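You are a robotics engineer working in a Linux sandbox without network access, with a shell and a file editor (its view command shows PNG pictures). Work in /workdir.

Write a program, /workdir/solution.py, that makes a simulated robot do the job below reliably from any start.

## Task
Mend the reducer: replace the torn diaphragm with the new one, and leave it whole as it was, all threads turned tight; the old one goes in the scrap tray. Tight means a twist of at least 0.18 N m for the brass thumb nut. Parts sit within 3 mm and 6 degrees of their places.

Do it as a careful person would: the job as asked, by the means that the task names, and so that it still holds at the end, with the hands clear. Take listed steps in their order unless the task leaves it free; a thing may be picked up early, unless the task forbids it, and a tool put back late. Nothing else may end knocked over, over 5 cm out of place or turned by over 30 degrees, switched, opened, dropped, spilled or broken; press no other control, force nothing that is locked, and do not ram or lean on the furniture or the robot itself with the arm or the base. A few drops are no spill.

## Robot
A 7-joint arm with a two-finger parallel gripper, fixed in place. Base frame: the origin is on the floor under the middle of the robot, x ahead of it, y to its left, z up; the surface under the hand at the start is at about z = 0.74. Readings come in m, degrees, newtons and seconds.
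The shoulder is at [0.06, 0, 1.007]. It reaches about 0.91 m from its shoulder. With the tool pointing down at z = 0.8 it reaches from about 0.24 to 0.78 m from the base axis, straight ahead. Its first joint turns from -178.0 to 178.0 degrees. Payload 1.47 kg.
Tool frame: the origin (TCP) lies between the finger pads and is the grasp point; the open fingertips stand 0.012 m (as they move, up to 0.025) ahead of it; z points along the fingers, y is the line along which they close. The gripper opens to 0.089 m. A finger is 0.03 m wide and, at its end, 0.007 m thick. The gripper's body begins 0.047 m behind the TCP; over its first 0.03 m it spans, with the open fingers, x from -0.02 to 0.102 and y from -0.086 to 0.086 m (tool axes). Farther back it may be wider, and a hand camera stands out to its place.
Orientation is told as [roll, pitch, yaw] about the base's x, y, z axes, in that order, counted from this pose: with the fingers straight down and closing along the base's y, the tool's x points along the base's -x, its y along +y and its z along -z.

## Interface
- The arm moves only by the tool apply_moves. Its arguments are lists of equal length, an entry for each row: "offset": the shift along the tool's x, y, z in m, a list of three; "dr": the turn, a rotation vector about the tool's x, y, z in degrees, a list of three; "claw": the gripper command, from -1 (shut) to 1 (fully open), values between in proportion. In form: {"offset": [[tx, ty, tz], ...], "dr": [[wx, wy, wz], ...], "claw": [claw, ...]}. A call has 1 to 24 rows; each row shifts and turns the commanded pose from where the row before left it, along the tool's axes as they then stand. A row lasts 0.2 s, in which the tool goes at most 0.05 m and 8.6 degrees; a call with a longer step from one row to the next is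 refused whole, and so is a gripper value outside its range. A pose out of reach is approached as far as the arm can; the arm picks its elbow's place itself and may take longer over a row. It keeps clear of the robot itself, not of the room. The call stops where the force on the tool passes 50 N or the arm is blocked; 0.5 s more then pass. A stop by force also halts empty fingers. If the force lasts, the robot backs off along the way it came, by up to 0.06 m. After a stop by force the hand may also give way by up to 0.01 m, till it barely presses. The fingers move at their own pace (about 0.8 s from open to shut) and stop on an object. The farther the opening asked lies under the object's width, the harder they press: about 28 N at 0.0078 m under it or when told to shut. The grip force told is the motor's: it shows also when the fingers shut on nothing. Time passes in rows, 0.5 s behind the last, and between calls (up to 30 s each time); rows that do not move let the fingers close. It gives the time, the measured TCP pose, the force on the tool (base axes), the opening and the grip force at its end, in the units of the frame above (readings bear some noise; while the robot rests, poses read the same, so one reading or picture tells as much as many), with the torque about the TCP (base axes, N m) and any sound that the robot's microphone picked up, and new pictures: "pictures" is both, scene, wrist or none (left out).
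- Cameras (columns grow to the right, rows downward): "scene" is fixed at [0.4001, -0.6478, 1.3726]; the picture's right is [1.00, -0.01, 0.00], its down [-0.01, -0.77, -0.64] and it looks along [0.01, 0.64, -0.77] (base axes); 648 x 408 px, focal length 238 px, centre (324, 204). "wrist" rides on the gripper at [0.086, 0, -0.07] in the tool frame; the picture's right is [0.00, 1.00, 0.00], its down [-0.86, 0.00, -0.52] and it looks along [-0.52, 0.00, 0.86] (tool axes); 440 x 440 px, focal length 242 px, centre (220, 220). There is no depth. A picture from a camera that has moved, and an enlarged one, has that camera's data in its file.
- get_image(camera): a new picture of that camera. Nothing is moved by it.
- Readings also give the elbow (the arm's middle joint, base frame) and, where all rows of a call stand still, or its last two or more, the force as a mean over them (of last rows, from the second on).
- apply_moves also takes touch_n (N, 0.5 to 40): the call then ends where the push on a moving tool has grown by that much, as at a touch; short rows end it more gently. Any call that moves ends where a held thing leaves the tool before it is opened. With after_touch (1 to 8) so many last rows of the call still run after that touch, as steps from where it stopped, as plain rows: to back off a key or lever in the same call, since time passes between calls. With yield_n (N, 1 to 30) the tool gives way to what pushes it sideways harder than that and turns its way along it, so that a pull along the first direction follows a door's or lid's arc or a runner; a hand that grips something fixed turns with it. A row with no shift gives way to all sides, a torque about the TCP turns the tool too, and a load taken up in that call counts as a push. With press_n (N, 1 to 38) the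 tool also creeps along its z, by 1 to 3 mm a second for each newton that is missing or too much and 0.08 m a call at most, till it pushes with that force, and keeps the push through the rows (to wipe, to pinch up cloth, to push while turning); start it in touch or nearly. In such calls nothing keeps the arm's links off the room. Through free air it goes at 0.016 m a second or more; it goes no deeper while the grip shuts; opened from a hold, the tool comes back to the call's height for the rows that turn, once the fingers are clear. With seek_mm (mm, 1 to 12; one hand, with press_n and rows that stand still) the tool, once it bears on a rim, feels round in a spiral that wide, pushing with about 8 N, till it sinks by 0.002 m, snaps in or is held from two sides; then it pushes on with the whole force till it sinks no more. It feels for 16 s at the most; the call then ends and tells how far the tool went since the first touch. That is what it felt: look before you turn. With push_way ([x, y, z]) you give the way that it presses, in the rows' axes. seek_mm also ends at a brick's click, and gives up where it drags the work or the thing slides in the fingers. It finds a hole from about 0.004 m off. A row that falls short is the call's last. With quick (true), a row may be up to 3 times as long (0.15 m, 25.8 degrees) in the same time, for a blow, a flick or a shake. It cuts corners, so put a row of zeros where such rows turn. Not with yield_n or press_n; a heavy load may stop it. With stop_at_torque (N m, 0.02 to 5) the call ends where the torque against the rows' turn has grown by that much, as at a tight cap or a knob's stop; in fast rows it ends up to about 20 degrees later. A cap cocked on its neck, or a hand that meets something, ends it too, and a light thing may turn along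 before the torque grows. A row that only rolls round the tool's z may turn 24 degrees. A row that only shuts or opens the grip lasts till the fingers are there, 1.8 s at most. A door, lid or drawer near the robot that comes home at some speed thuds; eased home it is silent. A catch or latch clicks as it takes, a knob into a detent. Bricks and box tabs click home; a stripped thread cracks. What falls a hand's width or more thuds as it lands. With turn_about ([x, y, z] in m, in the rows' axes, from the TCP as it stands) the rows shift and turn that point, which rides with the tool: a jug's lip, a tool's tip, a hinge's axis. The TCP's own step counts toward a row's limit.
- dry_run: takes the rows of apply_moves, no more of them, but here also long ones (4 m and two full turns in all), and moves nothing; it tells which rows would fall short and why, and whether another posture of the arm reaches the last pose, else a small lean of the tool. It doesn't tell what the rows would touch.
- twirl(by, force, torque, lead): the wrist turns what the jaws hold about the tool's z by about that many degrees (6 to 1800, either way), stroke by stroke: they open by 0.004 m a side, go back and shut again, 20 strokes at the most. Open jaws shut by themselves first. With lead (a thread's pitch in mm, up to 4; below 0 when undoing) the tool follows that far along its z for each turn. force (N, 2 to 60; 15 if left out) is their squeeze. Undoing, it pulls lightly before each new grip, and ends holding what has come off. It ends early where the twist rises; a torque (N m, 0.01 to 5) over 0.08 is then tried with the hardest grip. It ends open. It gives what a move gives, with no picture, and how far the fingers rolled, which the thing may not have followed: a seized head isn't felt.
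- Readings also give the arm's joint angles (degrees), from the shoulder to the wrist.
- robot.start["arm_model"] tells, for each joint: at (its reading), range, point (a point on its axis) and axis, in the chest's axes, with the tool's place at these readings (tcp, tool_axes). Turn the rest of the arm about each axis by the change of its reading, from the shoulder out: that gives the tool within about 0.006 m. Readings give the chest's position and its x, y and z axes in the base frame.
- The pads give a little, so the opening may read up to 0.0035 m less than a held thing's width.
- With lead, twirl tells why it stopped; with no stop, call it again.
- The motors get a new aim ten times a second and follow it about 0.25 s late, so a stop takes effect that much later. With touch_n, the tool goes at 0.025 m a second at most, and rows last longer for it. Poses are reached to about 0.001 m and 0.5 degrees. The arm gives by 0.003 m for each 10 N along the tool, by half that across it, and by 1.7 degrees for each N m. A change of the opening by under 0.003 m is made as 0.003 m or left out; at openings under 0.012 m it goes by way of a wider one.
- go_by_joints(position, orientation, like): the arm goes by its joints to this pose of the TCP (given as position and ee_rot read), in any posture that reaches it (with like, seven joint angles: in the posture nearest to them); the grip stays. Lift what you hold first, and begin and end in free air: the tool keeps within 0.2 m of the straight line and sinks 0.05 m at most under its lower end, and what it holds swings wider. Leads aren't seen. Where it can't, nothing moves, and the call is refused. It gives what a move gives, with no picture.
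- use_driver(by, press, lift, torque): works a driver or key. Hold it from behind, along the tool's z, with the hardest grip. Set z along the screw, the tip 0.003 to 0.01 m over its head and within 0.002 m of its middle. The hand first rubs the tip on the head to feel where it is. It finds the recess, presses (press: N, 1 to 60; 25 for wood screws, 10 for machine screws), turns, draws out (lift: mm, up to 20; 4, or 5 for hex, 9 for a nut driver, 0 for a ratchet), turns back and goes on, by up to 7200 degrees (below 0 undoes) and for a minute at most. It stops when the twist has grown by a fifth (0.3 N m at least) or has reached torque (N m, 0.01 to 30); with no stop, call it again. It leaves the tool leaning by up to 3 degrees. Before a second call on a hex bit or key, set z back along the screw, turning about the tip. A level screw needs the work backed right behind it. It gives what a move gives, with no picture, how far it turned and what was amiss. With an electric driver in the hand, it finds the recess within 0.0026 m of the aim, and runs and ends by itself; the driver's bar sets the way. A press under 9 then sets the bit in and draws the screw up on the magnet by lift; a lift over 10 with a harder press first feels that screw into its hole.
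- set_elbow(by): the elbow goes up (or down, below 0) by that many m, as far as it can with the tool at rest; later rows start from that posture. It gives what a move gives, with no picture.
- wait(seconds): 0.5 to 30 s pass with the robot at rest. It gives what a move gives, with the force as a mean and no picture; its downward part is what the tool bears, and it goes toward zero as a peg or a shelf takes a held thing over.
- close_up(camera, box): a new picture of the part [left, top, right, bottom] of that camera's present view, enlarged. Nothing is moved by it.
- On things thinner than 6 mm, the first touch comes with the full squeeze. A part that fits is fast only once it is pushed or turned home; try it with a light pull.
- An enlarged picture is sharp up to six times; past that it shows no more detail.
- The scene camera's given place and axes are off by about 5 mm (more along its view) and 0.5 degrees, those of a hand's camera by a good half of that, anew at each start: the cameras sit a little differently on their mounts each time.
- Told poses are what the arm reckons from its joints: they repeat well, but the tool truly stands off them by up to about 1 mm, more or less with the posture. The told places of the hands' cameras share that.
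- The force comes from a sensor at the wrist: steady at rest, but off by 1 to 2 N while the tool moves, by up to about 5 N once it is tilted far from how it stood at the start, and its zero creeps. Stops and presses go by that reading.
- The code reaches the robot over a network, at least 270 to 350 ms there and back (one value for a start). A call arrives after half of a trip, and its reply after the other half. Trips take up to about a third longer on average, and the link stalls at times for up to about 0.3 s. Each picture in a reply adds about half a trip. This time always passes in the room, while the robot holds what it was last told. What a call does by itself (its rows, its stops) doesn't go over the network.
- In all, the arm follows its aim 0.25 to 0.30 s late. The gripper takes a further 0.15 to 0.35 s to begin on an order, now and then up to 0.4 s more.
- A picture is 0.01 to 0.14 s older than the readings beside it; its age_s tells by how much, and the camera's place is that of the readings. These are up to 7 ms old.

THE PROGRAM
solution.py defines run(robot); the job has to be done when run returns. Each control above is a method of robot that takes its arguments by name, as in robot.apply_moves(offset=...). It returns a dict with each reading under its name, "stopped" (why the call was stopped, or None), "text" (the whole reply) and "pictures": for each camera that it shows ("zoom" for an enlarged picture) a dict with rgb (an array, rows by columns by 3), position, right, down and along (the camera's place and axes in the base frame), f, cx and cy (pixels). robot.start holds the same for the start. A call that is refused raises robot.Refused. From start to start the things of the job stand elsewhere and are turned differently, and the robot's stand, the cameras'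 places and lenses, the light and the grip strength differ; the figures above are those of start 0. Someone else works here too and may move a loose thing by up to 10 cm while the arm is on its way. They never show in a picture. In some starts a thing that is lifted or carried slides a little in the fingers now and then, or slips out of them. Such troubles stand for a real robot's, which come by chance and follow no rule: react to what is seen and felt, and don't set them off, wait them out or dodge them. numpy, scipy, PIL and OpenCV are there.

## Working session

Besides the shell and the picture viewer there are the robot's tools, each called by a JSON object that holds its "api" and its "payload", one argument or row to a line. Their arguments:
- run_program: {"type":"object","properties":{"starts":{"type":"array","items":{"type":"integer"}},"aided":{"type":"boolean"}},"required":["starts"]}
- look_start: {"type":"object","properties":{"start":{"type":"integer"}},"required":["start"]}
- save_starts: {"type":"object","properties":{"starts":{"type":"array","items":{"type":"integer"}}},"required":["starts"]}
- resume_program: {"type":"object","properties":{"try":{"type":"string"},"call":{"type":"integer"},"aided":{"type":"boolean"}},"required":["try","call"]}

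Start 0 reads:
t: 0.0
position: [0.3568, -0.053, 1.1214]
ee_rot: [-0.1, 0.0, 0.1]
ft_force: [-0.1, 0.2, 0.0]
moment: [-0.03, -0.01, 0.01]
width: 0.0887
grip_force: 0.2
joint angles: [-102.6, -66.3, 39.9, 116.4, 41.1, 116.8, 117.4]
elbow: [0.1478, 0.2391, 1.1611]
chest position: [-0.0001, -0.0, 1.0071]
chest axes: [[1.0, 0.0, 0.0], [0.0, 1.0, 0.0], [0.0, 0.0, 1.0]]
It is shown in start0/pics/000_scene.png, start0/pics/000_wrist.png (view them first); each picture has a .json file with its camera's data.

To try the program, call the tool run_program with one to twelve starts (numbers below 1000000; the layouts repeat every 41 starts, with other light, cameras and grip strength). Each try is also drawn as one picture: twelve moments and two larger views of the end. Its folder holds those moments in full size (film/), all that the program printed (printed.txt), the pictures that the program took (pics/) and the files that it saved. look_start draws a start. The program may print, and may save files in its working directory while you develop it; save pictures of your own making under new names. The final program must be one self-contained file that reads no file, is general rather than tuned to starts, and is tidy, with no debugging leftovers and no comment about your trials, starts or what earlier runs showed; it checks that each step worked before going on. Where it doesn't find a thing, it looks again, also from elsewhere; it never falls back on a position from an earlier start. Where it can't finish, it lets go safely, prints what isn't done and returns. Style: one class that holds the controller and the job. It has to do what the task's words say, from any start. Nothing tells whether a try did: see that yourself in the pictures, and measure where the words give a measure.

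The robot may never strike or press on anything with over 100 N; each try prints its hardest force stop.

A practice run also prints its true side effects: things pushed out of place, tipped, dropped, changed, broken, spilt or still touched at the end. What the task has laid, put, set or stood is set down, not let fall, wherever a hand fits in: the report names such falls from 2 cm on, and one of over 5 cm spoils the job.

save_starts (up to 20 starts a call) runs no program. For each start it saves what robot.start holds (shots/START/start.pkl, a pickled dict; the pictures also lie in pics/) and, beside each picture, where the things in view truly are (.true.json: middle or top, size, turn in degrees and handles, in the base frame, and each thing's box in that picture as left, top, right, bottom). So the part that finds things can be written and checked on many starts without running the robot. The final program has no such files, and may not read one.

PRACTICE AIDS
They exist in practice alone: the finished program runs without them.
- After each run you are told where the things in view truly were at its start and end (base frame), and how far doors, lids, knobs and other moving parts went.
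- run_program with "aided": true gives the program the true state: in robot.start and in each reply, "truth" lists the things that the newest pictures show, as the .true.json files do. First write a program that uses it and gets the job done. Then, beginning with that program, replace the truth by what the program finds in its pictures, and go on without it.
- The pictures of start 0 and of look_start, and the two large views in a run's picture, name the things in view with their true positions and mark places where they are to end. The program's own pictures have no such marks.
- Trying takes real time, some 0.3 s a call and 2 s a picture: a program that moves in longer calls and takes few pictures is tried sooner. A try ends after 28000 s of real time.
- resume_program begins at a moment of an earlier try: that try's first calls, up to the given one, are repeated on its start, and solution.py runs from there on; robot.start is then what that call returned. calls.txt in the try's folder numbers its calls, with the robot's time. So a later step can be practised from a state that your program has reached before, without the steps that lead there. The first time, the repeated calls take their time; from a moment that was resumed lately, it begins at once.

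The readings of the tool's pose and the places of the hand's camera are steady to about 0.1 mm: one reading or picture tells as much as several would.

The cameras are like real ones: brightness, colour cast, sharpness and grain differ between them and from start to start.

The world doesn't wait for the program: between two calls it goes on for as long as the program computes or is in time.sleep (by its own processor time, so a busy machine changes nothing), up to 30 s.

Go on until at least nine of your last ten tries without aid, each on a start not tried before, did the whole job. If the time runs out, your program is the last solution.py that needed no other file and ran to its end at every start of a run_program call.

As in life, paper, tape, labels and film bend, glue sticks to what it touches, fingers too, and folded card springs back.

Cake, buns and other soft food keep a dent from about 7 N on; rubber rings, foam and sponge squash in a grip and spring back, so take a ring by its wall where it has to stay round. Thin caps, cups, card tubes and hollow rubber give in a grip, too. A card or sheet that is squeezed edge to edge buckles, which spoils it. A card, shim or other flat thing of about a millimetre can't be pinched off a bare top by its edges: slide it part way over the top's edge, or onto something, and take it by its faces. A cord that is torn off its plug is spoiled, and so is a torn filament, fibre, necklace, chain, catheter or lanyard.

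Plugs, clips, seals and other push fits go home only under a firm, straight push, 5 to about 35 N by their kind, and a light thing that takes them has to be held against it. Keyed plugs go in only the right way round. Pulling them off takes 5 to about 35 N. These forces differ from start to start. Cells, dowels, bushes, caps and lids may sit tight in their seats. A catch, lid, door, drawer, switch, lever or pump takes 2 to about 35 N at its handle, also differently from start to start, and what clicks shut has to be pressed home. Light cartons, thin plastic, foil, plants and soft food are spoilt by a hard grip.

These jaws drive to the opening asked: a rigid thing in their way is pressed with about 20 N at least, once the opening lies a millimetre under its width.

```bash
cd /workdir; ls -laR . | head -50; cat start0/pics/*.json; nproc; free -g
```

```text
.:
total 16
drwxr-xr-x  4 agent agent 4096 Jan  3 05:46 .
drwxr-xr-x 22 root  root  4096 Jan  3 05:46 ..
drwxr-xr-x  2 agent agent 4096 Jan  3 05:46 pics
drwxr-xr-x  3 agent agent 4096 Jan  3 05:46 start0

./pics:
total 8
drwxr-xr-x 2 agent agent 4096 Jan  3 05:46 .
drwxr-xr-x 4 agent agent 4096 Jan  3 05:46 ..

./start0:
total 12
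drwxr-xr-x 3 agent agent 4096 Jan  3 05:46 .
drwxr-xr-x 4 agent agent 4096 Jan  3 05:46 ..
drwxr-xr-x 2 agent agent 4096 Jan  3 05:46 pics

./start0/pics:
total 672
drwxr-xr-x 2 agent agent   4096 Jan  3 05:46 .
drwxr-xr-x 3 agent agent   4096 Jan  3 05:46 ..
-rw-r--r-- 1 agent agent    199 Jan  1  1970 000_scene.json
-rw-r--r-- 1 agent agent 382452 Jan  1  1970 000_scene.png
-rw-r--r-- 1 agent agent    198 Jan  1  1970 000_wrist.json
-rw-r--r-- 1 agent agent 284249 Jan  1  1970 000_wrist.png
{"position": [0.4001, -0.6478, 1.3726], "right": [0.9999, -0.0116, 0.0], "down": [-0.0089, -0.7712, -0.6365], "along": [0.0074, 0.6364, -0.7713], "f": 238.2, "cx": 324.0, "cy": 204.0, "age_s": 0.032}{"position": [0.2727, -0.0531, 1.1923], "right": [-0.0002, 1.0, -0.0018], "down": [0.8566, 0.0011, 0.5161], "along": [0.5161, -0.0015, -0.8566], "f": 241.7, "cx": 220.0, "cy": 220.0, "age_s": 0.027}2
               total        used        free      shared  buff/cache   available
Mem:               3           0           3           0           0           3
Swap:              0           0           0
```

View /workdir/start0/pics/000_scene.png

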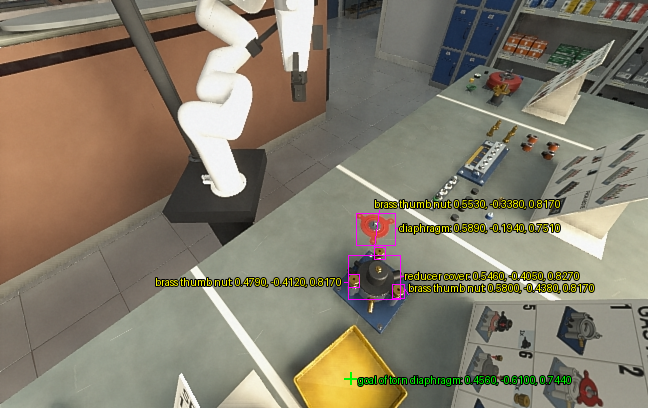

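View /workdir/start0/pics/000_wrist.png

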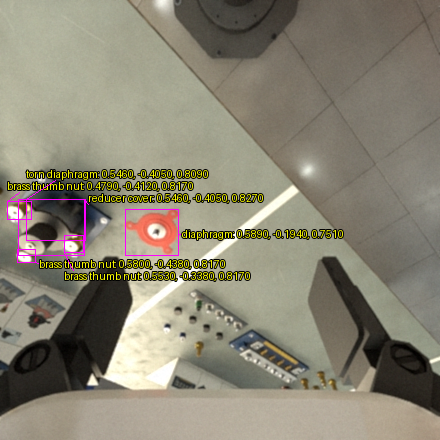

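{"api": "save_starts", "payload": {
  "starts": [0,1,2,3,4,5,6,7,8,9,10,11,12,13,14,15,16,17,18,19]
}}

```text
shots/0: start.pkl, pics/000_scene.true.json, pics/000_wrist.true.json
shots/1: start.pkl, pics/000_scene.true.json, pics/000_wrist.true.json
shots/2: start.pkl, pics/000_scene.true.json, pics/000_wrist.true.json
shots/3: start.pkl, pics/000_scene.true.json, pics/000_wrist.true.json
shots/4: start.pkl, pics/000_scene.true.json, pics/000_wrist.true.json
shots/5: start.pkl, pics/000_scene.true.json, pics/000_wrist.true.json
shots/6: start.pkl, pics/000_scene.true.json, pics/000_wrist.true.json
shots/7: start.pkl, pics/000_scene.true.json, pics/000_wrist.true.json
shots/8: start.pkl, pics/000_scene.true.json, pics/000_wrist.true.json
shots/9: start.pkl, pics/000_scene.true.json, pics/000_wrist.true.json
shots/10: start.pkl, pics/000_scene.true.json, pics/000_wrist.true.json
shots/11: start.pkl, pics/000_scene.true.json, pics/000_wrist.true.json
shots/12: start.pkl, pics/000_scene.true.json, pics/000_wrist.true.json
shots/13: start.pkl, pics/000_scene.true.json, pics/000_wrist.true.json
shots/14: start.pkl, pics/000_scene.true.json, pics/000_wrist.true.json
shots/15: start.pkl, pics/000_scene.true.json, pics/000_wrist.true.json
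shots/16: start.pkl, pics/000_scene.true.json, pics/000_wrist.true.json
shots/17: start.pkl, pics/000_scene.true.json, pics/000_wrist.true.json
shots/18: start.pkl, pics/000_scene.true.json, pics/000_wrist.true.json
shots/19: start.pkl, pics/000_scene.true.json, pics/000_wrist.true.json
```

{"api": "look_start", "payload": {
  "start": 1
}}

```text
t: 0.0
position: [0.3717, 0.1142, 1.0926]
ee_rot: [0.0, -0.1, -0.1]
ft_force: [-0.2, 0.1, -0.2]
moment: [-0.01, -0.03, 0.0]
width: 0.0887
grip_force: 0.0
joint angles: [61.4, -33.8, -29.3, 122.2, -15.8, 88.1, -142.9]
elbow: [0.023, -0.122, 1.2758]
chest position: [-0.0, 0.0002, 1.007]
chest axes: [[1.0, -0.0004, 0.0], [0.0004, 1.0, 0.0], [0.0, 0.0, 1.0]]
pictures: runs/002_start1/pics/000_scene.png, runs/002_start1/pics/000_wrist.png
```

```bash
cd /workdir; cat shots/0/pics/*.true.json; echo; ls shots/0/pics; python3 -c "
import pickle
d=pickle.load(open('shots/0/start.pkl','rb'))
for k,v in d.items():
    if k!='pictures': print(k,v)
for c,p in d['pictures'].items(): print(c,{k:(v if k!='rgb' else v.shape) for k,v in p.items()})
"; python3 -V; pip list 2>/dev/null
```

```text
{"time_s": 0.0, "things": [{"name": "diaphragm", "centre": [0.589, -0.194, 0.751], "size": [0.127, 0.118, 0.022], "yaw": -73.0, "tilt": 0, "foot_top_z": [0.74, 0.762], "box": [356, 213, 395, 245]}, {"name": "reducer cover", "centre": [0.546, -0.405, 0.827], "size": [0.127, 0.118, 0.055], "yaw": -135.0, "tilt": 0, "foot_top_z": [0.8, 0.855], "box": [348, 255, 400, 299]}, {"name": "brass thumb nut", "centre": [0.58, -0.438, 0.817], "size": [0.026, 0.026, 0.025], "yaw": -135.0, "tilt": 0, "foot_top_z": [0.805, 0.83], "box": [392, 284, 404, 298]}, {"name": "brass thumb nut", "centre": [0.553, -0.338, 0.817], "size": [0.026, 0.026, 0.025], "yaw": -135.0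, "tilt": 0, "foot_top_z": [0.805, 0.83], "box": [374, 247, 385, 259]}, {"name": "brass thumb nut", "centre": [0.479, -0.412, 0.817], "size": [0.026, 0.026, 0.025], "yaw": -135.0, "tilt": 0, "foot_top_z": [0.805, 0.83], "box": [348, 274, 359, 287]}, {"name": "torn diaphragm", "centre": [0.546, -0.405, 0.809], "size": [0.127, 0.118, 0.022], "yaw": -135.0, "tilt": 0, "foot_top_z": [0.798, 0.82]}, {"name": "scrap", "top": [0.456, -0.61, 0.744], "size": [0.164, 0.154], "yaw": -144.0}]}{"time_s": 0.0, "things": [{"name": "diaphragm", "centre": [0.589, -0.194, 0.751], "size": [0.127, 0.118, 0.022], "yaw": -73.0, "tilt": 0, "foot_top_z": [0.74, 0.762], "box": [125, 209, 178, 255]}, {"name": "reducer cover", "centre": [0.546, -0.405, 0.827], "size": [0.127, 0.118, 0.055], "yaw": -135.0, "tilt": 0, "foot_top_z": [0.8, 0.855], "box": [18, 199, 84, 255]}, {"name": "brass thumb nut", "centre": [0.58, -0.438, 0.817], "size": [0.026, 0.026, 0.025], "yaw": -135.0, "tilt": 0, "foot_top_z": [0.805, 0.83], "box": [17, 249, 35, 262]}, {"name": "brass thumb nut", "centre": [0.553, -0.338, 0.817], "size": [0.026, 0.026, 0.025], "yaw": -135.0, "tilt": 0, "foot_top_z": [0.805, 0.83], "box": [64, 235, 83, 252]}, {"name": "brass thumb nut", "centre": [0.479, -0.412, 0.817], "size": [0.026, 0.026, 0.025], "yaw": -135.0, "tilt": 0, "foot_top_z": [0.805, 0.83], "box": [7, 201, 31, 219]}, {"name": "torn diaphragm", "centre": [0.546, -0.405, 0.809], "size": [0.127, 0.118, 0.022], "yaw": -135.0, "tilt": 0, "foot_top_z": [0.798, 0.82], "box": [26, 199, 85, 240]}, {"name": "scrap", "top": [0.456, -0.61, 0.744], "size": [0.164, 0.154], "yaw": -144.0}]}
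000_scene.json
000_scene.png
000_scene.true.json
000_wrist.json
000_wrist.png
000_wrist.true.json
stopped None
text t: 0.0
position: [0.3568, -0.053, 1.1214]
ee_rot: [-0.1, 0.0, 0.1]
ft_force: [-0.1, 0.2, 0.0]
moment: [-0.03, -0.01, 0.01]
width: 0.0887
grip_force: 0.2
joint angles: [-102.6, -66.3, 39.9, 116.4, 41.1, 116.8, 117.4]
elbow: [0.1478, 0.2391, 1.1611]
chest position: [-0.0001, -0.0, 1.0071]
chest axes: [[1.0, 0.0, 0.0], [0.0, 1.0, 0.0], [0.0, 0.0, 1.0]]
t 0.0
position [0.3568, -0.053, 1.1214]
ee_rot [-0.1, 0.0, 0.1]
ft_force [-0.1, 0.2, 0.0]
moment [-0.03, -0.01, 0.01]
width 0.0887
grip_force 0.2
joint angles [-102.6, -66.3, 39.9, 116.4, 41.1, 116.8, 117.4]
elbow [0.1478, 0.2391, 1.1611]
chest position [-0.0001, -0.0, 1.0071]
chest axes [[1.0, 0.0, 0.0], [0.0, 1.0, 0.0], [0.0, 0.0, 1.0]]
arm_model {'at': [-102.56, -66.34, 39.85, 116.37, 41.06, 116.83, 117.4], 'range': [[-175.0, 175.0], [-116.0, 118.0], [-175.0, 175.0], [-3.0, 181.0], [-175.0, 175.0], [-95.0, 178.0], [-175.0, 175.0]], 'point': [[0.06, 0.0, 0.0], [0.06, 0.0, 0.0], [0.1184, 0.2619, 0.1176], [0.1477, 0.2388, 0.1545], [0.3218, 0.0147, 0.3613], [0.3218, 0.0147, 0.3613], [0.3568, -0.0528, 0.2643]], 'axis': [[0.0, 0.0, 1.0], [0.9761, -0.2175, 0.0], [0.1993, 0.894, 0.4013], [0.8052, 0.084, -0.587], [0.4119, -0.7914, 0.4518], [0.8873, 0.4611, -0.0013], [-0.0008, -0.0011, -1.0]], 'slides': [False, False, False, False, False, False, False], 'tcp': [0.3567, -0.053, 0.1145], 'tool_axes': [[-1.0, -0.0011, 0.0008], [-0.0011, 1.0, -0.0011], [-0.0008, -0.0011, -1.0]]}
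scene {'position': array([ 0.4001, -0.6478,  1.3726]), 'right': array([ 0.9999, -0.0116,  0.    ]), 'down': array([-0.0089, -0.7712, -0.6365]), 'along': array([ 0.0074,  0.6364, -0.7713]), 'f': 238.2, 'cx': 324.0, 'cy': 204.0, 'age_s': 0.032, 'rgb': (408, 648, 3)}
wrist {'position': array([ 0.2727, -0.0531,  1.1923]), 'right': array([-2.0e-04,  1.0e+00, -1.8e-03]), 'down': array([0.8566, 0.0011, 0.5161]), 'along': array([ 0.5161, -0.0015, -0.8566]), 'f': 241.7, 'cx': 220.0, 'cy': 220.0, 'age_s': 0.027, 'rgb': (440, 440, 3)}
Python 3.13.15
```

View /workdir/runs/002_start1/pics/000_scene.png

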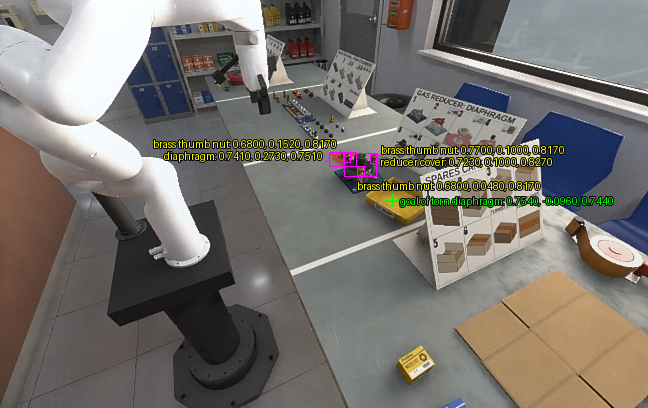

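View /workdir/runs/002_start1/pics/000_wrist.png

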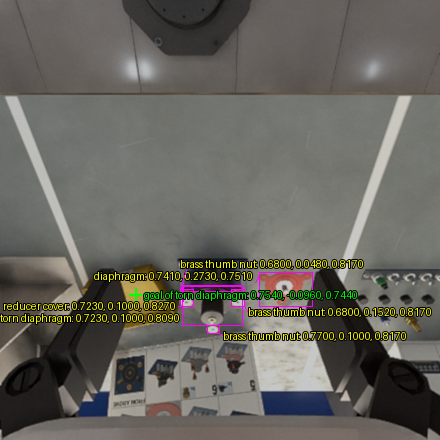

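{"api": "save_starts", "payload": {
  "starts": [20,21,22,23,24,25,26,27,28,29]
}}

```text
shots/20: start.pkl, pics/000_scene.true.json, pics/000_wrist.true.json
shots/21: start.pkl, pics/000_scene.true.json, pics/000_wrist.true.json
shots/22: start.pkl, pics/000_scene.true.json, pics/000_wrist.true.json
shots/23: start.pkl, pics/000_scene.true.json, pics/000_wrist.true.json
shots/24: start.pkl, pics/000_scene.true.json, pics/000_wrist.true.json
shots/25: start.pkl, pics/000_scene.true.json, pics/000_wrist.true.json
shots/26: start.pkl, pics/000_scene.true.json, pics/000_wrist.true.json
shots/27: start.pkl, pics/000_scene.true.json, pics/000_wrist.true.json
shots/28: start.pkl, pics/000_scene.true.json, pics/000_wrist.true.json
shots/29: start.pkl, pics/000_scene.true.json, pics/000_wrist.true.json
```

```bash
cd /workdir; cat > tab.py <<'E'
import json,pickle,numpy as np,glob,sys
for s in sorted(int(p.split('/')[1]) for p in glob.glob('shots/*')):
    T={}
    for c in('scene','wrist'):
        for t in json.load(open(f'shots/{s}/pics/000_{c}.true.json'))['things']:
            T[(t['name'],tuple(t.get('centre',t.get('top'))))]=t
    d=pickle.load(open(f'shots/{s}/start.pkl','rb'))
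    print(s,'pos',d['position'],'chest',d['chest position'],'cam',d['pictures']['scene']['position'],d['pictures']['scene']['f'],d['pictures']['wrist']['f'])
    for (n,c),t in T.items():
        print('    ',n,c,'r=%.3f'%np.hypot(c[0]-.06,c[1]),t['size'],t['yaw'],t.get('foot_top_z'))
E
python3 tab.py
```

```text
0 pos [0.3568, -0.053, 1.1214] chest [-0.0001, -0.0, 1.0071] cam [ 0.4001 -0.6478  1.3726] 238.2 241.7
     diaphragm (0.589, -0.194, 0.751) r=0.563 [0.127, 0.118, 0.022] -73.0 [0.74, 0.762]
     reducer cover (0.546, -0.405, 0.827) r=0.633 [0.127, 0.118, 0.055] -135.0 [0.8, 0.855]
     brass thumb nut (0.58, -0.438, 0.817) r=0.680 [0.026, 0.026, 0.025] -135.0 [0.805, 0.83]
     brass thumb nut (0.553, -0.338, 0.817) r=0.598 [0.026, 0.026, 0.025] -135.0 [0.805, 0.83]
     brass thumb nut (0.479, -0.412, 0.817) r=0.588 [0.026, 0.026, 0.025] -135.0 [0.805, 0.83]
     torn diaphragm (0.546, -0.405, 0.809) r=0.633 [0.127, 0.118, 0.022] -135.0 [0.798, 0.82]
     scrap (0.456, -0.61, 0.744) r=0.727 [0.164, 0.154] -144.0 None
1 pos [0.3717, 0.1142, 1.0926] chest [-0.0, 0.0002, 1.007] cam [ 0.2211 -0.6476  1.373 ] 268.9 241.7
     diaphragm (0.741, 0.273, 0.751) r=0.734 [0.127, 0.118, 0.022] -88.0 [0.74, 0.762]
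     reducer cover (0.723, 0.1, 0.827) r=0.670 [0.127, 0.118, 0.055] -90.0 [0.8, 0.855]
     brass thumb nut (0.77, 0.1, 0.817) r=0.717 [0.026, 0.026, 0.025] -90.0 [0.805, 0.83]
     brass thumb nut (0.68, 0.152, 0.817) r=0.638 [0.026, 0.026, 0.025] -90.0 [0.805, 0.83]
     brass thumb nut (0.68, 0.048, 0.817) r=0.622 [0.026, 0.026, 0.025] -90.0 [0.805, 0.83]
     torn diaphragm (0.723, 0.1, 0.809) r=0.670 [0.127, 0.118, 0.022] -90.0 [0.798, 0.82]
     scrap (0.754, -0.096, 0.744) r=0.701 [0.164, 0.154] -72.0 None
2 pos [0.4171, 0.0149, 1.1043] chest [-0.0, 0.0001, 1.0069] cam [ 0.2226 -0.6481  1.374 ] 328.7 241.7
     diaphragm (0.679, 0.167, 0.751) r=0.641 [0.127, 0.118, 0.022] -160.0 [0.74, 0.762]
     reducer cover (0.673, 0.0, 0.827) r=0.613 [0.127, 0.118, 0.055] -90.0 [0.8, 0.855]
     brass thumb nut (0.72, 0.0, 0.817) r=0.660 [0.026, 0.026, 0.025] -90.0 [0.805, 0.83]
     brass thumb nut (0.63, 0.052, 0.817) r=0.572 [0.026, 0.026, 0.025] -90.0 [0.805, 0.83]
     brass thumb nut (0.63, -0.052, 0.817) r=0.572 [0.026, 0.026, 0.025] -90.0 [0.805, 0.83]
     torn diaphragm (0.673, 0.0, 0.809) r=0.613 [0.127, 0.118, 0.022] -90.0 [0.798, 0.82]
     scrap (0.692, -0.194, 0.744) r=0.661 [0.164, 0.154] -94.0 None
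3 pos [0.371, -0.2764, 1.099] chest [-0.0001, 0.0001, 1.0068] cam [ 0.4022 -0.6484  1.3731] 235.7 241.7
     diaphragm (0.741, 0.184, 0.751) r=0.705 [0.127, 0.118, 0.022] 56.0 [0.74, 0.762]
     reducer cover (0.723, 0.0, 0.827) r=0.663 [0.127, 0.118, 0.055] -90.0 [0.8, 0.855]
     brass thumb nut (0.77, 0.0, 0.817) r=0.710 [0.026, 0.026, 0.025] -90.0 [0.805, 0.83]
     brass thumb nut (0.68, 0.052, 0.817) r=0.622 [0.026, 0.026, 0.025] -90.0 [0.805, 0.83]
     brass thumb nut (0.68, -0.052, 0.817) r=0.622 [0.026, 0.026, 0.025] -90.0 [0.805, 0.83]
     scrap (0.811, -0.219, 0.744) r=0.782 [0.164, 0.154] -92.0 None
4 pos [0.3576, -0.1107, 1.1061] chest [-0.0001, 0.0001, 1.0069] cam [0.2225 0.4979 1.374 ] 260.6 241.7
     diaphragm (0.751, 0.194, 0.751) r=0.718 [0.127, 0.118, 0.022] -143.0 [0.74, 0.762]
     reducer cover (0.673, 0.0, 0.827) r=0.613 [0.127, 0.118, 0.055] -90.0 [0.8, 0.855]
     brass thumb nut (0.72, 0.0, 0.817) r=0.660 [0.026, 0.026, 0.025] -90.0 [0.805, 0.83]
     brass thumb nut (0.63, 0.052, 0.817) r=0.572 [0.026, 0.026, 0.025] -90.0 [0.805, 0.83]
     brass thumb nut (0.63, -0.052, 0.817) r=0.572 [0.026, 0.026, 0.025] -90.0 [0.805, 0.83]
     torn diaphragm (0.673, 0.0, 0.809) r=0.613 [0.127, 0.118, 0.022] -90.0 [0.798, 0.82]
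     scrap (0.752, -0.203, 0.744) r=0.721 [0.164, 0.154] -85.0 None
5 pos [0.446, -0.2859, 1.0311] chest [-0.0, -0.0, 1.0069] cam [0.4001 0.4975 1.3728] 280.6 241.7
     diaphragm (0.696, 0.32, 0.751) r=0.712 [0.127, 0.118, 0.022] -122.0 [0.74, 0.762]
     reducer cover (0.673, 0.15, 0.827) r=0.631 [0.127, 0.118, 0.055] -90.0 [0.8, 0.855]
     brass thumb nut (0.72, 0.15, 0.817) r=0.677 [0.026, 0.026, 0.025] -90.0 [0.805, 0.83]
     brass thumb nut (0.63, 0.202, 0.817) r=0.605 [0.026, 0.026, 0.025] -90.0 [0.805, 0.83]
     brass thumb nut (0.63, 0.098, 0.817) r=0.578 [0.026, 0.026, 0.025] -90.0 [0.805, 0.83]
     torn diaphragm (0.673, 0.15, 0.809) r=0.631 [0.127, 0.118, 0.022] -90.0 [0.798, 0.82]
     scrap (0.673, -0.049, 0.744) r=0.615 [0.164, 0.154] -80.0 None
     nozzle set box (0.415, -0.49, 0.757) r=0.605 [0.06, 0.04, 0.035] 3.0 [0.74, 0.775]Traceback (most recent call last):
  File "/workdir/tab.py", line 10, in <module>
    print('    ',n,c,'r=%.3f'%np.hypot(c[0]-.06,c[1]),t['size'],t['yaw'],t.get('foot_top_z'))
                                                      ~^^^^^^^^
KeyError: 'size'
```

```bash
cd /workdir; cat > tab.py <<'E'
import json,pickle,numpy as np,glob,sys
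for s in sorted(int(p.split('/')[1]) for p in glob.glob('shots/*')):
    T={}
    for c in('scene','wrist'):
        for t in json.load(open(f'shots/{s}/pics/000_{c}.true.json'))['things']:
            T[(t['name'],tuple(t.get('centre',t.get('top',[0,0,0]))))]=t
    d=pickle.load(open(f'shots/{s}/start.pkl','rb'))
    print(s,'pos',d['position'],'chest',d['chest position'][2],'cam',d['pictures']['scene']['position'].round(2),d['pictures']['scene']['f'])
    o=[]
    for (n,c),t in T.items():
        if n in('diaphragm','reducer cover','scrap'): print('  ',n,c,'r=%.2f'%np.hypot(c[0]-.06,c[1]),t['yaw'],t['size'] if n=='scrap' else '',end='')
        elif n not in('torn diaphragm','brass thumb nut'): o.append(n)
    print(o)
E
python3 tab.py
cat > mont.py <<'E'
import pickle,numpy as np,cv2,sys
def mont(ims,n):
    while len(ims)%n: ims.append(np.zeros_like(ims[0]))
    return np.vstack([np.hstack(ims[i:i+n]) for i in range(0,len(ims),n)])
if __name__=='__main__':
  for cam,n,per in(('scene',3,12),('wrist',4,12)):
    for k in range(0,30,per):
        ims=[]
        for s in range(k,min(30,k+per)):
            im=pickle.load(open(f'shots/{s}/start.pkl','rb'))['pictures'][cam]['rgb'][...,::-1].copy()
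            cv2.putText(im,str(s),(5,20),0,.7,(0,255,255),2); ims.append(im)
        cv2.imwrite(f'pics/m_{cam}_{k}.png',mont(ims,n))
E
python3 mont.py
```

```text
0 pos [0.3568, -0.053, 1.1214] chest 1.0071 cam [ 0.4  -0.65  1.37] 238.2
   diaphragm (0.589, -0.194, 0.751) r=0.56 -73.0    reducer cover (0.546, -0.405, 0.827) r=0.63 -135.0    scrap (0.456, -0.61, 0.744) r=0.73 -144.0 [0.164, 0.154][]
1 pos [0.3717, 0.1142, 1.0926] chest 1.007 cam [ 0.22 -0.65  1.37] 268.9
   diaphragm (0.741, 0.273, 0.751) r=0.73 -88.0    reducer cover (0.723, 0.1, 0.827) r=0.67 -90.0    scrap (0.754, -0.096, 0.744) r=0.70 -72.0 [0.164, 0.154][]
2 pos [0.4171, 0.0149, 1.1043] chest 1.0069 cam [ 0.22 -0.65  1.37] 328.7
   diaphragm (0.679, 0.167, 0.751) r=0.64 -160.0    reducer cover (0.673, 0.0, 0.827) r=0.61 -90.0    scrap (0.692, -0.194, 0.744) r=0.66 -94.0 [0.164, 0.154][]
3 pos [0.371, -0.2764, 1.099] chest 1.0068 cam [ 0.4  -0.65  1.37] 235.7
   diaphragm (0.741, 0.184, 0.751) r=0.71 56.0    reducer cover (0.723, 0.0, 0.827) r=0.66 -90.0    scrap (0.811, -0.219, 0.744) r=0.78 -92.0 [0.164, 0.154][]
4 pos [0.3576, -0.1107, 1.1061] chest 1.0069 cam [0.22 0.5  1.37] 260.6
   diaphragm (0.751, 0.194, 0.751) r=0.72 -143.0    reducer cover (0.673, 0.0, 0.827) r=0.61 -90.0    scrap (0.752, -0.203, 0.744) r=0.72 -85.0 [0.164, 0.154][]
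5 pos [0.446, -0.2859, 1.0311] chest 1.0069 cam [0.4  0.5  1.37] 280.6
   diaphragm (0.696, 0.32, 0.751) r=0.71 -122.0    reducer cover (0.673, 0.15, 0.827) r=0.63 -90.0    scrap (0.673, -0.049, 0.744) r=0.61 -80.0 [0.164, 0.154]['nozzle set box', 'brown carton left top flap', 'carton leaflet', 'fuel switch box', 'brown carton front top flap', 'scrap tray']
6 pos [0.3911, -0.1777, 1.0679] chest 1.0071 cam [ 0.22 -0.5   1.37] 217.2
   diaphragm (0.703, -0.376, 0.751) r=0.74 -159.0    reducer cover (0.476, -0.476, 0.827) r=0.63 -135.0    scrap (0.404, -0.691, 0.744) r=0.77 -131.0 [0.164, 0.154]['temperature sensor']
7 pos [0.3915, -0.0167, 1.113] chest 1.0071 cam [0.4  0.5  1.37] 252.8
   diaphragm (0.534, 0.355, 0.751) r=0.59 121.0    reducer cover (0.673, 0.2, 0.827) r=0.64 -90.0    scrap (0.708, -0.026, 0.744) r=0.65 -89.0 [0.164, 0.154][]
8 pos [0.2051, -0.3788, 1.103] chest 1.0069 cam [ 0.05 -0.5   1.37] 232.9
   diaphragm (0.373, -0.556, 0.751) r=0.64 112.0    reducer cover (0.2, -0.673, 0.827) r=0.69 -180.0    scrap (0.0, -0.705, 0.744) r=0.71 170.0 [0.164, 0.154][]
9 pos [0.4008, -0.2309, 1.0703] chest 1.0069 cam [0.05 0.65 1.53] 254.7
   diaphragm (0.637, 0.327, 0.751) r=0.66 -1.0    reducer cover (0.673, 0.15, 0.827) r=0.63 -90.0    scrap (0.74, -0.065, 0.744) r=0.68 -100.0 [0.164, 0.154]['nozzle set box']
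10 pos [0.4034, -0.2425, 1.0794] chest 1.007 cam [0.22 0.65 1.37] 262.7
   diaphragm (0.598, 0.191, 0.751) r=0.57 55.0    reducer cover (0.673, 0.0, 0.827) r=0.61 -90.0    scrap (0.724, -0.195, 0.744) r=0.69 -75.0 [0.164, 0.154][]
11 pos [0.422, -0.0284, 1.033] chest 1.0071 cam [ 0.22 -0.5   1.37] 270.2
   diaphragm (0.758, -0.265, 0.751) r=0.75 77.0    reducer cover (0.546, -0.405, 0.827) r=0.63 -135.0    scrap (0.411, -0.583, 0.744) r=0.68 -139.0 [0.164, 0.154][]
12 pos [0.3771, 0.1056, 1.1406] chest 1.0067 cam [ 0.4  -0.65  1.37] 277.5
   diaphragm (0.515, 0.164, 0.751) r=0.48 14.0    reducer cover (0.673, 0.05, 0.827) r=0.62 -90.0    scrap (0.68, -0.151, 0.744) r=0.64 -77.0 [0.164, 0.154][]
13 pos [0.1801, -0.4472, 1.0355] chest 1.007 cam [ 0.4  -0.65  1.53] 231.1
   diaphragm (0.679, -0.321, 0.751) r=0.70 -53.0    reducer cover (0.476, -0.476, 0.827) r=0.63 -135.0    scrap (0.362, -0.664, 0.744) r=0.73 -125.0 [0.164, 0.154]['scrap tray']
14 pos [0.3803, 0.1265, 1.0848] chest 1.0069 cam [ 0.4  -0.5   1.53] 242.1
   diaphragm (0.553, 0.171, 0.751) r=0.52 -81.0    reducer cover (0.673, 0.0, 0.827) r=0.61 -90.0    scrap (0.696, -0.203, 0.744) r=0.67 -96.0 [0.164, 0.154][]
15 pos [0.0233, 0.3786, 1.0336] chest 1.0071 cam [0.4  0.65 1.37] 284.1
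   diaphragm (0.273, 0.473, 0.751) r=0.52 -30.0    reducer cover (0.476, 0.547, 0.827) r=0.69 -45.0    scrap (0.583, 0.367, 0.744) r=0.64 -46.0 [0.164, 0.154][]
16 pos [0.2948, -0.3439, 1.1] chest 1.0071 cam [ 0.4  -0.65  1.53] 267.0
   diaphragm (0.622, -0.319, 0.751) r=0.65 88.0    reducer cover (0.476, -0.476, 0.827) r=0.63 -135.0    scrap (0.367, -0.649, 0.744) r=0.72 -144.0 [0.164, 0.154][]
17 pos [0.4486, -0.1139, 1.0308] chest 1.007 cam [ 0.22 -0.5   1.37] 217.2
   diaphragm (0.404, -0.311, 0.751) r=0.46 -160.0    reducer cover (0.476, -0.476, 0.827) r=0.63 -135.0    scrap (0.333, -0.626, 0.744) r=0.68 -125.0 [0.164, 0.154]['temperature sensor', 'plunger', 'plunger', 'plunger']
18 pos [0.4149, -0.205, 1.0332] chest 1.0069 cam [0.22 0.5  1.53] 298.2
   diaphragm (0.506, 0.409, 0.751) r=0.61 93.0    reducer cover (0.673, 0.2, 0.827) r=0.64 -90.0    scrap (0.712, 0.008, 0.744) r=0.65 -87.0 [0.164, 0.154]['nozzle set box', 'brown carton left top flap', 'fuel switch box', 'carton leaflet']
19 pos [0.2852, 0.3242, 1.0615] chest 1.007 cam [0.4  0.65 1.37] 249.9
   diaphragm (0.606, 0.417, 0.751) r=0.69 -102.0    reducer cover (0.673, 0.2, 0.827) r=0.64 -90.0    scrap (0.704, 0.01, 0.744) r=0.64 -80.0 [0.164, 0.154][]
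20 pos [0.3558, -0.2956, 1.1403] chest 1.0072 cam [ 0.4  -0.5   1.53] 265.7
   diaphragm (0.79, 0.251, 0.751) r=0.77 -42.0    reducer cover (0.723, 0.0, 0.827) r=0.66 -90.0    scrap (0.704, -0.192, 0.744) r=0.67 -84.0 [0.164, 0.154][]
21 pos [0.4095, -0.2158, 1.0528] chest 1.007 cam [0.22 0.5  1.37] 319.8
   diaphragm (0.707, 0.235, 0.751) r=0.69 -169.0    reducer cover (0.673, 0.0, 0.827) r=0.61 -90.0    scrap (0.745, -0.202, 0.744) r=0.71 -95.0 [0.164, 0.154][]
22 pos [0.4316, -0.1675, 1.0586] chest 1.0071 cam [0.05 0.5  1.53] 259.7
   diaphragm (0.663, 0.19, 0.751) r=0.63 -155.0    reducer cover (0.673, 0.05, 0.827) r=0.62 -90.0    scrap (0.739, -0.153, 0.744) r=0.70 -87.0 [0.164, 0.154]['scrap tray']
23 pos [0.4753, -0.1341, 1.1242] chest 1.007 cam [0.4  0.5  1.53] 287.9
   diaphragm (0.635, 0.263, 0.751) r=0.63 -52.0    reducer cover (0.723, 0.05, 0.827) r=0.66 -90.0    scrap (0.706, -0.158, 0.744) r=0.67 -84.0 [0.164, 0.154]['scrap tray']
24 pos [0.4259, -0.1088, 1.0305] chest 1.0068 cam [ 0.22 -0.65  1.37] 252.5
   diaphragm (0.627, 0.235, 0.751) r=0.61 98.0    reducer cover (0.723, 0.05, 0.827) r=0.66 -90.0    scrap (0.71, -0.153, 0.744) r=0.67 -103.0 [0.164, 0.154]['scrap tray']
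25 pos [0.3989, 0.2347, 1.0383] chest 1.007 cam [ 0.4  -0.5   1.53] 292.6
   diaphragm (0.771, 0.195, 0.751) r=0.74 58.0    reducer cover (0.673, 0.0, 0.827) r=0.61 -90.0    scrap (0.649, -0.213, 0.744) r=0.63 -99.0 [0.164, 0.154]['temperature sensor', 'plunger']
26 pos [0.3482, -0.1002, 1.1261] chest 1.0071 cam [ 0.4  -0.65  1.53] 299.7
   diaphragm (0.605, -0.284, 0.751) r=0.61 44.0    reducer cover (0.476, -0.476, 0.827) r=0.63 -135.0    scrap (0.375, -0.668, 0.744) r=0.74 -120.0 [0.164, 0.154][]
27 pos [0.2765, 0.3056, 1.0515] chest 1.007 cam [ 0.22 -0.65  1.37] 282.2
   diaphragm (0.52, 0.345, 0.751) r=0.57 134.0    reducer cover (0.673, 0.2, 0.827) r=0.64 -90.0 []
28 pos [0.3883, 0.3062, 1.0578] chest 1.0069 cam [ 0.22 -0.65  1.37] 276.7
   diaphragm (0.644, 0.3, 0.751) r=0.66 133.0    reducer cover (0.673, 0.05, 0.827) r=0.62 -90.0    scrap (0.75, -0.171, 0.744) r=0.71 -86.0 [0.164, 0.154]['temperature sensor', 'plunger', 'plunger']
29 pos [0.3786, 0.0987, 1.1043] chest 1.0067 cam [0.4  0.65 1.53] 253.5
   diaphragm (0.587, 0.214, 0.751) r=0.57 27.0    reducer cover (0.673, 0.05, 0.827) r=0.62 -90.0    scrap (0.663, -0.154, 0.744) r=0.62 -104.0 [0.164, 0.154][]
```

View /workdir/pics/m_scene_0.png

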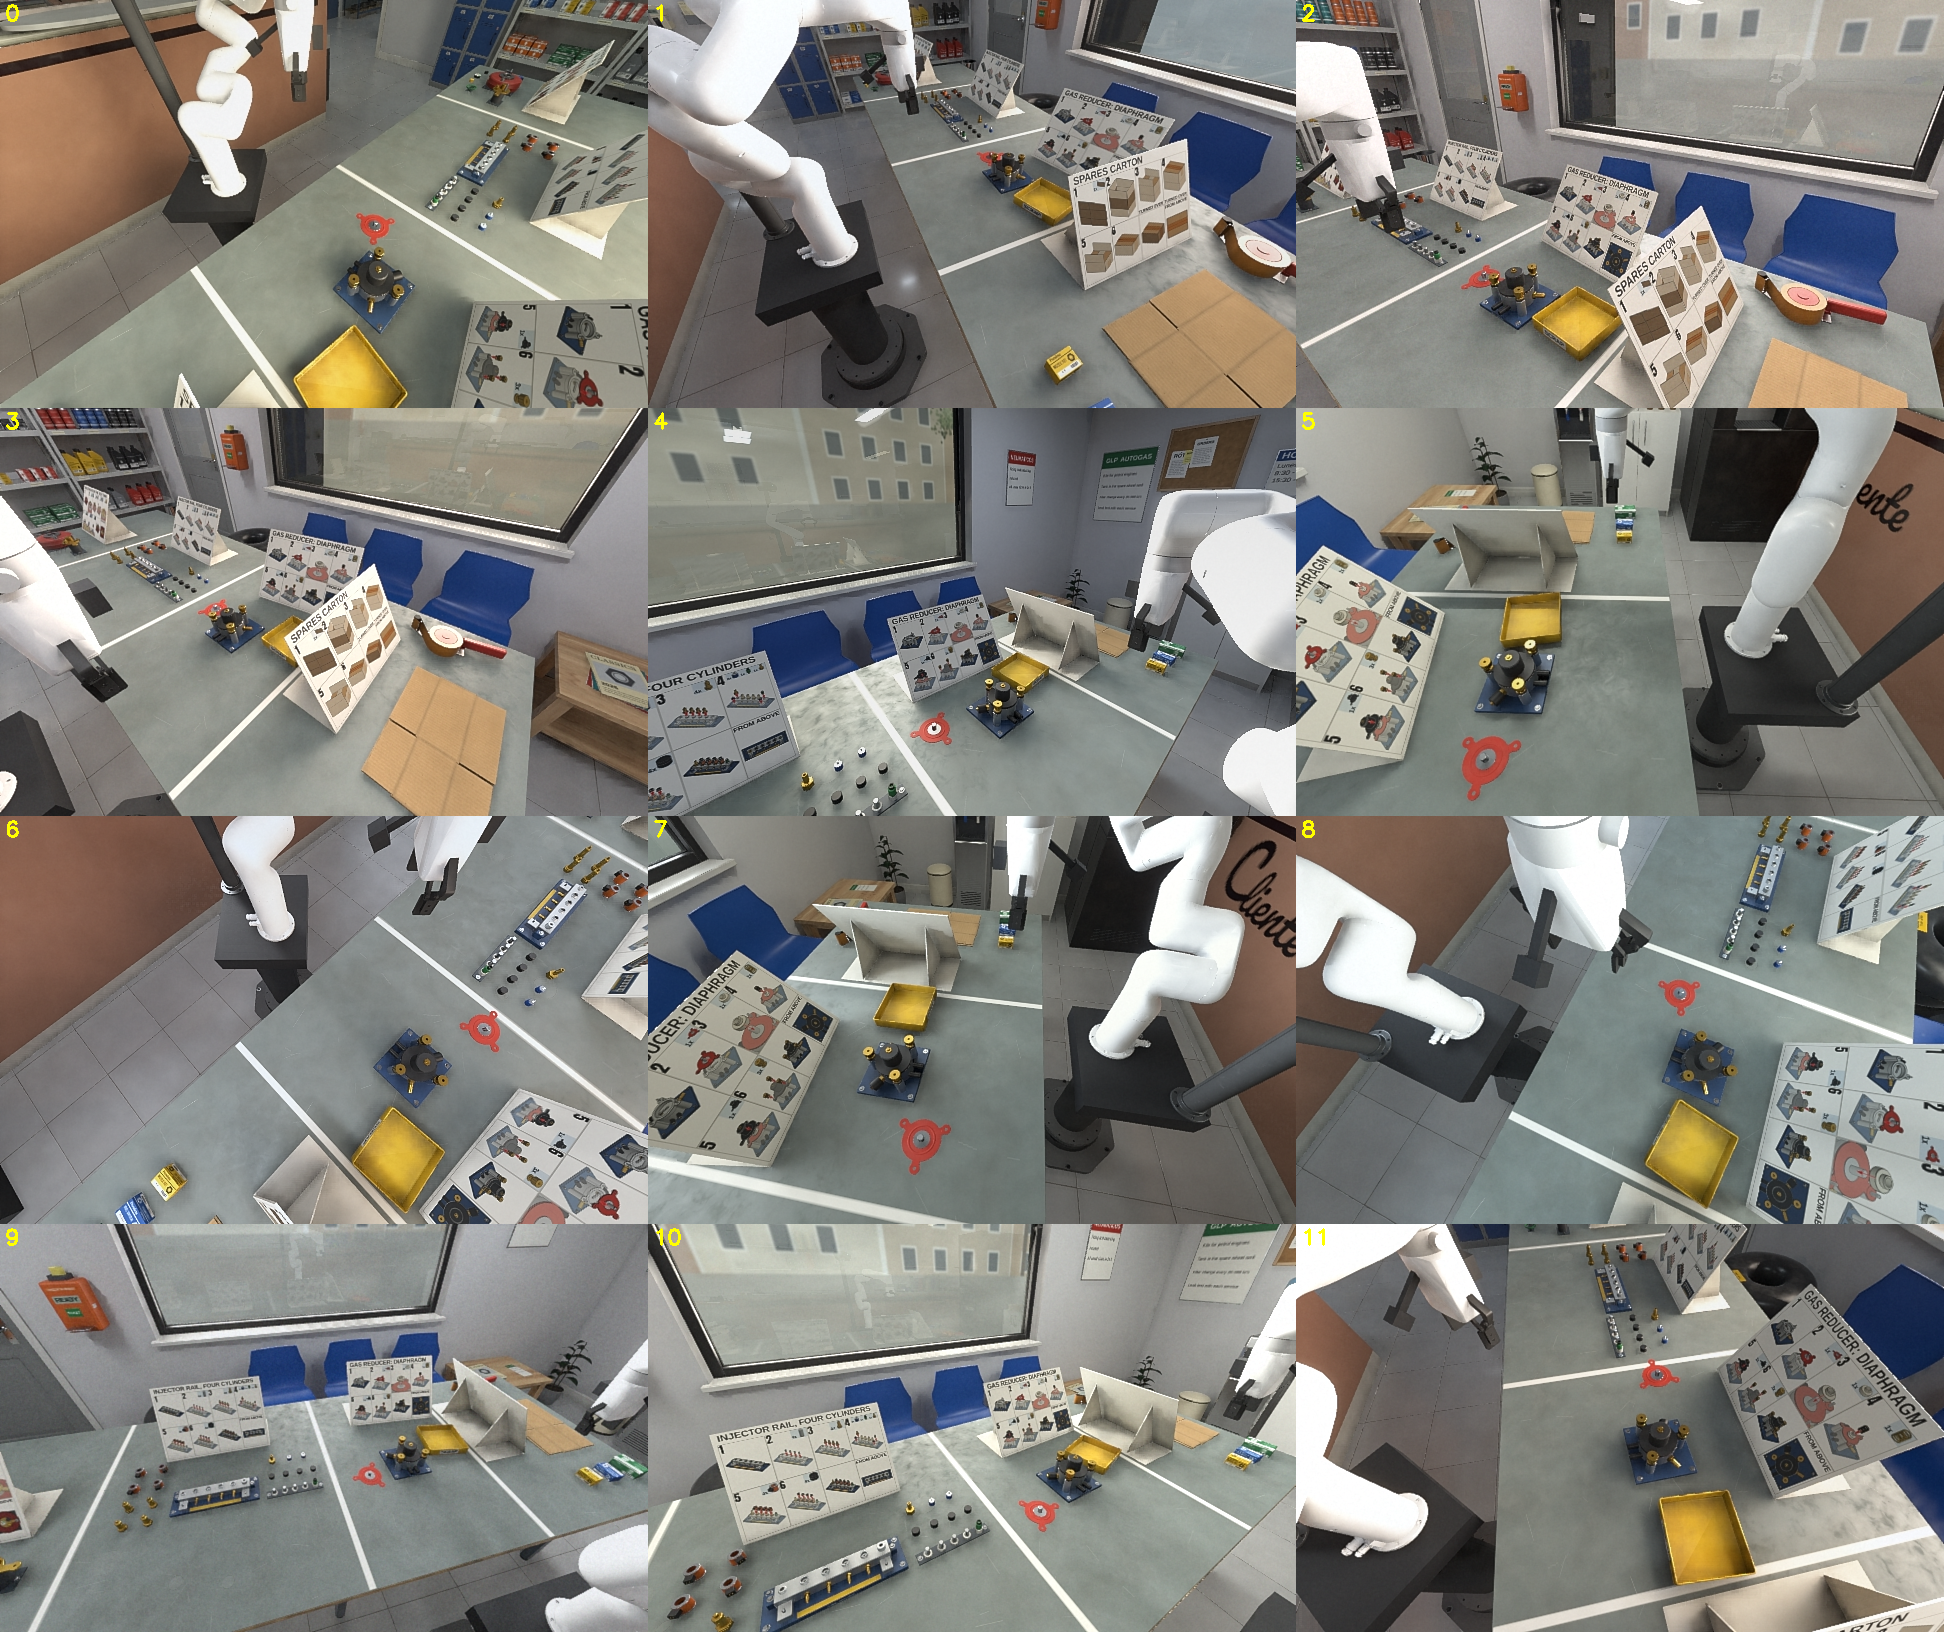

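```bash
cd /workdir; cat > base.py <<'E'
import numpy as np, cv2, pickle, json
from scipy.spatial.transform import Rotation as Rot
R0=np.diag([-1.,1.,-1.])
def Rz(a): return Rot.from_euler('z',a,degrees=True).as_matrix()
def down(yaw,pitch=0): return Rz(yaw)@Rot.from_euler('y',pitch,degrees=True).as_matrix()@R0
class B:
    def __init__(s,robot):
        s.r=robot; s.n=0; s.claw=1.; s.upd(robot.start); s.sync()
        s.claw=1. if s.last['grip_force']<3 and s.last['width']>.085 else (-1. if s.last['grip_force']>3 else s.cl(s.last['width']))
    def cl(s,w): return float(np.clip(w/.0887*2-1,-1,1))
    def upd(s,o):
        s.last=o
        if 'position' in o:
            s.p=np.array(o['position']); s.R=Rot.from_euler('xyz',o['ee_rot'],degrees=True).as_matrix()@R0
        return o
    def sync(s): s.cp=s.p.copy(); s.cR=s.R.copy()
    def show(s,tag=''):
        o=s.last; print(tag,'t',o['t'],'p',o['position'],'rot',o['ee_rot'],'F',o['ft_force'],'M',o['moment'],'w',o['width'],'g',o['grip_force'],'q',o['joint angles'],'stop',o['stopped'], {k:v for k,v in o.items() if k not in('t','position','ee_rot','ft_force','moment','width','grip_force','joint angles','stopped','text','pictures','truth','elbow','chest position','chest axes','arm_model')})
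    def rows(s,p,R,step=.03,turn=7):
        p0,Ra=s.p,s.R
        rv=Rot.from_matrix(Ra.T@R).as_rotvec(degrees=True)
        n=max(1,int(np.ceil(max(np.linalg.norm(p-p0)/step,np.linalg.norm(rv)/turn))))
        off=[];dr=[]
        for i in range(n):
            Ri=Ra@Rot.from_rotvec(rv*i/n,degrees=True).as_matrix()
            off.append((Ri.T@(p-p0)/n).tolist()); dr.append((rv/n).tolist())
        return off,dr
    def go(s,p=None,R=None,step=.03,turn=7,w=None,**k):
        p=s.p if p is None else np.array(p,float); R=s.R if R is None else R
        if w is not None: s.claw=s.cl(w)
        for _ in range(10):
            off,dr=s.rows(p,R,step,turn)
            o=s.upd(s.r.apply_moves(offset=off[:24],dr=dr[:24],claw=[s.claw]*len(off[:24]),**k))
            if len(off)<=24 or o['stopped']: break
        s.show('go %s'%np.round(p,4))
        return o
    def grip(s,w,n=1):
        s.claw=s.cl(w)
        s.upd(s.r.apply_moves(offset=[[0,0,0]]*n,dr=[[0,0,0]]*n,claw=[s.claw]*n)); s.show('grip')
    def keep(s,o,name):
        for c,p in o['pictures'].items():
            cv2.imwrite(f'{name}.png',p['rgb'][...,::-1]); 
            pickle.dump(dict(pic=p,truth=o.get('truth'),p=s.p,R=s.R),open(f'{name}.pkl','wb'))
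        return o
    def pic(s,name,cam='wrist'): return s.keep(s.r.get_image(camera=cam),name)
    def zoom(s,name,box,cam='wrist'): return s.keep(s.r.close_up(camera=cam,box=[int(b) for b in box]),name)
    def view(s,tgt,R,dist):
        cam=np.array([.086,0,-.07]); al=np.array([-.516,0,.8566])
        return s.go(np.array(tgt)-R@(cam+al*dist),R)
def proj(p,X):
    d=np.array(X)-p['position']; z=d@p['along']
    return np.stack([p['cx']+p['f']*(d@p['right'])/z,p['cy']+p['f']*(d@p['down'])/z],-1)
E
cat > e1.py <<'E'
def run(robot):
    b=B(robot)
    print(robot.start.get('truth'))
    c=np.array([.66,0,.82])
    b.go([.6,0,1.05],down(0,-40)); o=b.pic('card'); print(o['text'])
    o=b.zoom('cardz',[60,60,380,380]); print(o['text'], {k:v for k,v in o['pictures']['zoom'].items() if k!='rgb'}, o['pictures']['zoom']['rgb'].shape)
    for i,(x,y) in enumerate([(60,100),(200,100),(60,220),(200,220)]):
        b.zoom(f'cardz{i}',[x,y,x+180,y+180])
    b.view(c,down(0,0),.25); b.pic('r1'); b.zoom('r1z',[130,130,310,310])
    b.view(c,down(0,-30),.25); b.pic('r2'); b.zoom('r2z',[130,130,310,310])
    b.view(c,down(0,31),.25); b.pic('r3'); b.zoom('r3z',[130,130,310,310])
    d=[.679,.167,.75]
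    b.view(d,down(0,0),.3)
    b.view(d,down(0,0),.2); b.pic('d1'); b.zoom('d1z',[110,110,330,330])
    b.view(d,down(0,-30),.2); b.pic('d2'); o=b.zoom('d2z',[110,110,330,330])
    print(b.last['text'])
E
cat base.py e1.py > solution.py
```

```text
(no output)
```

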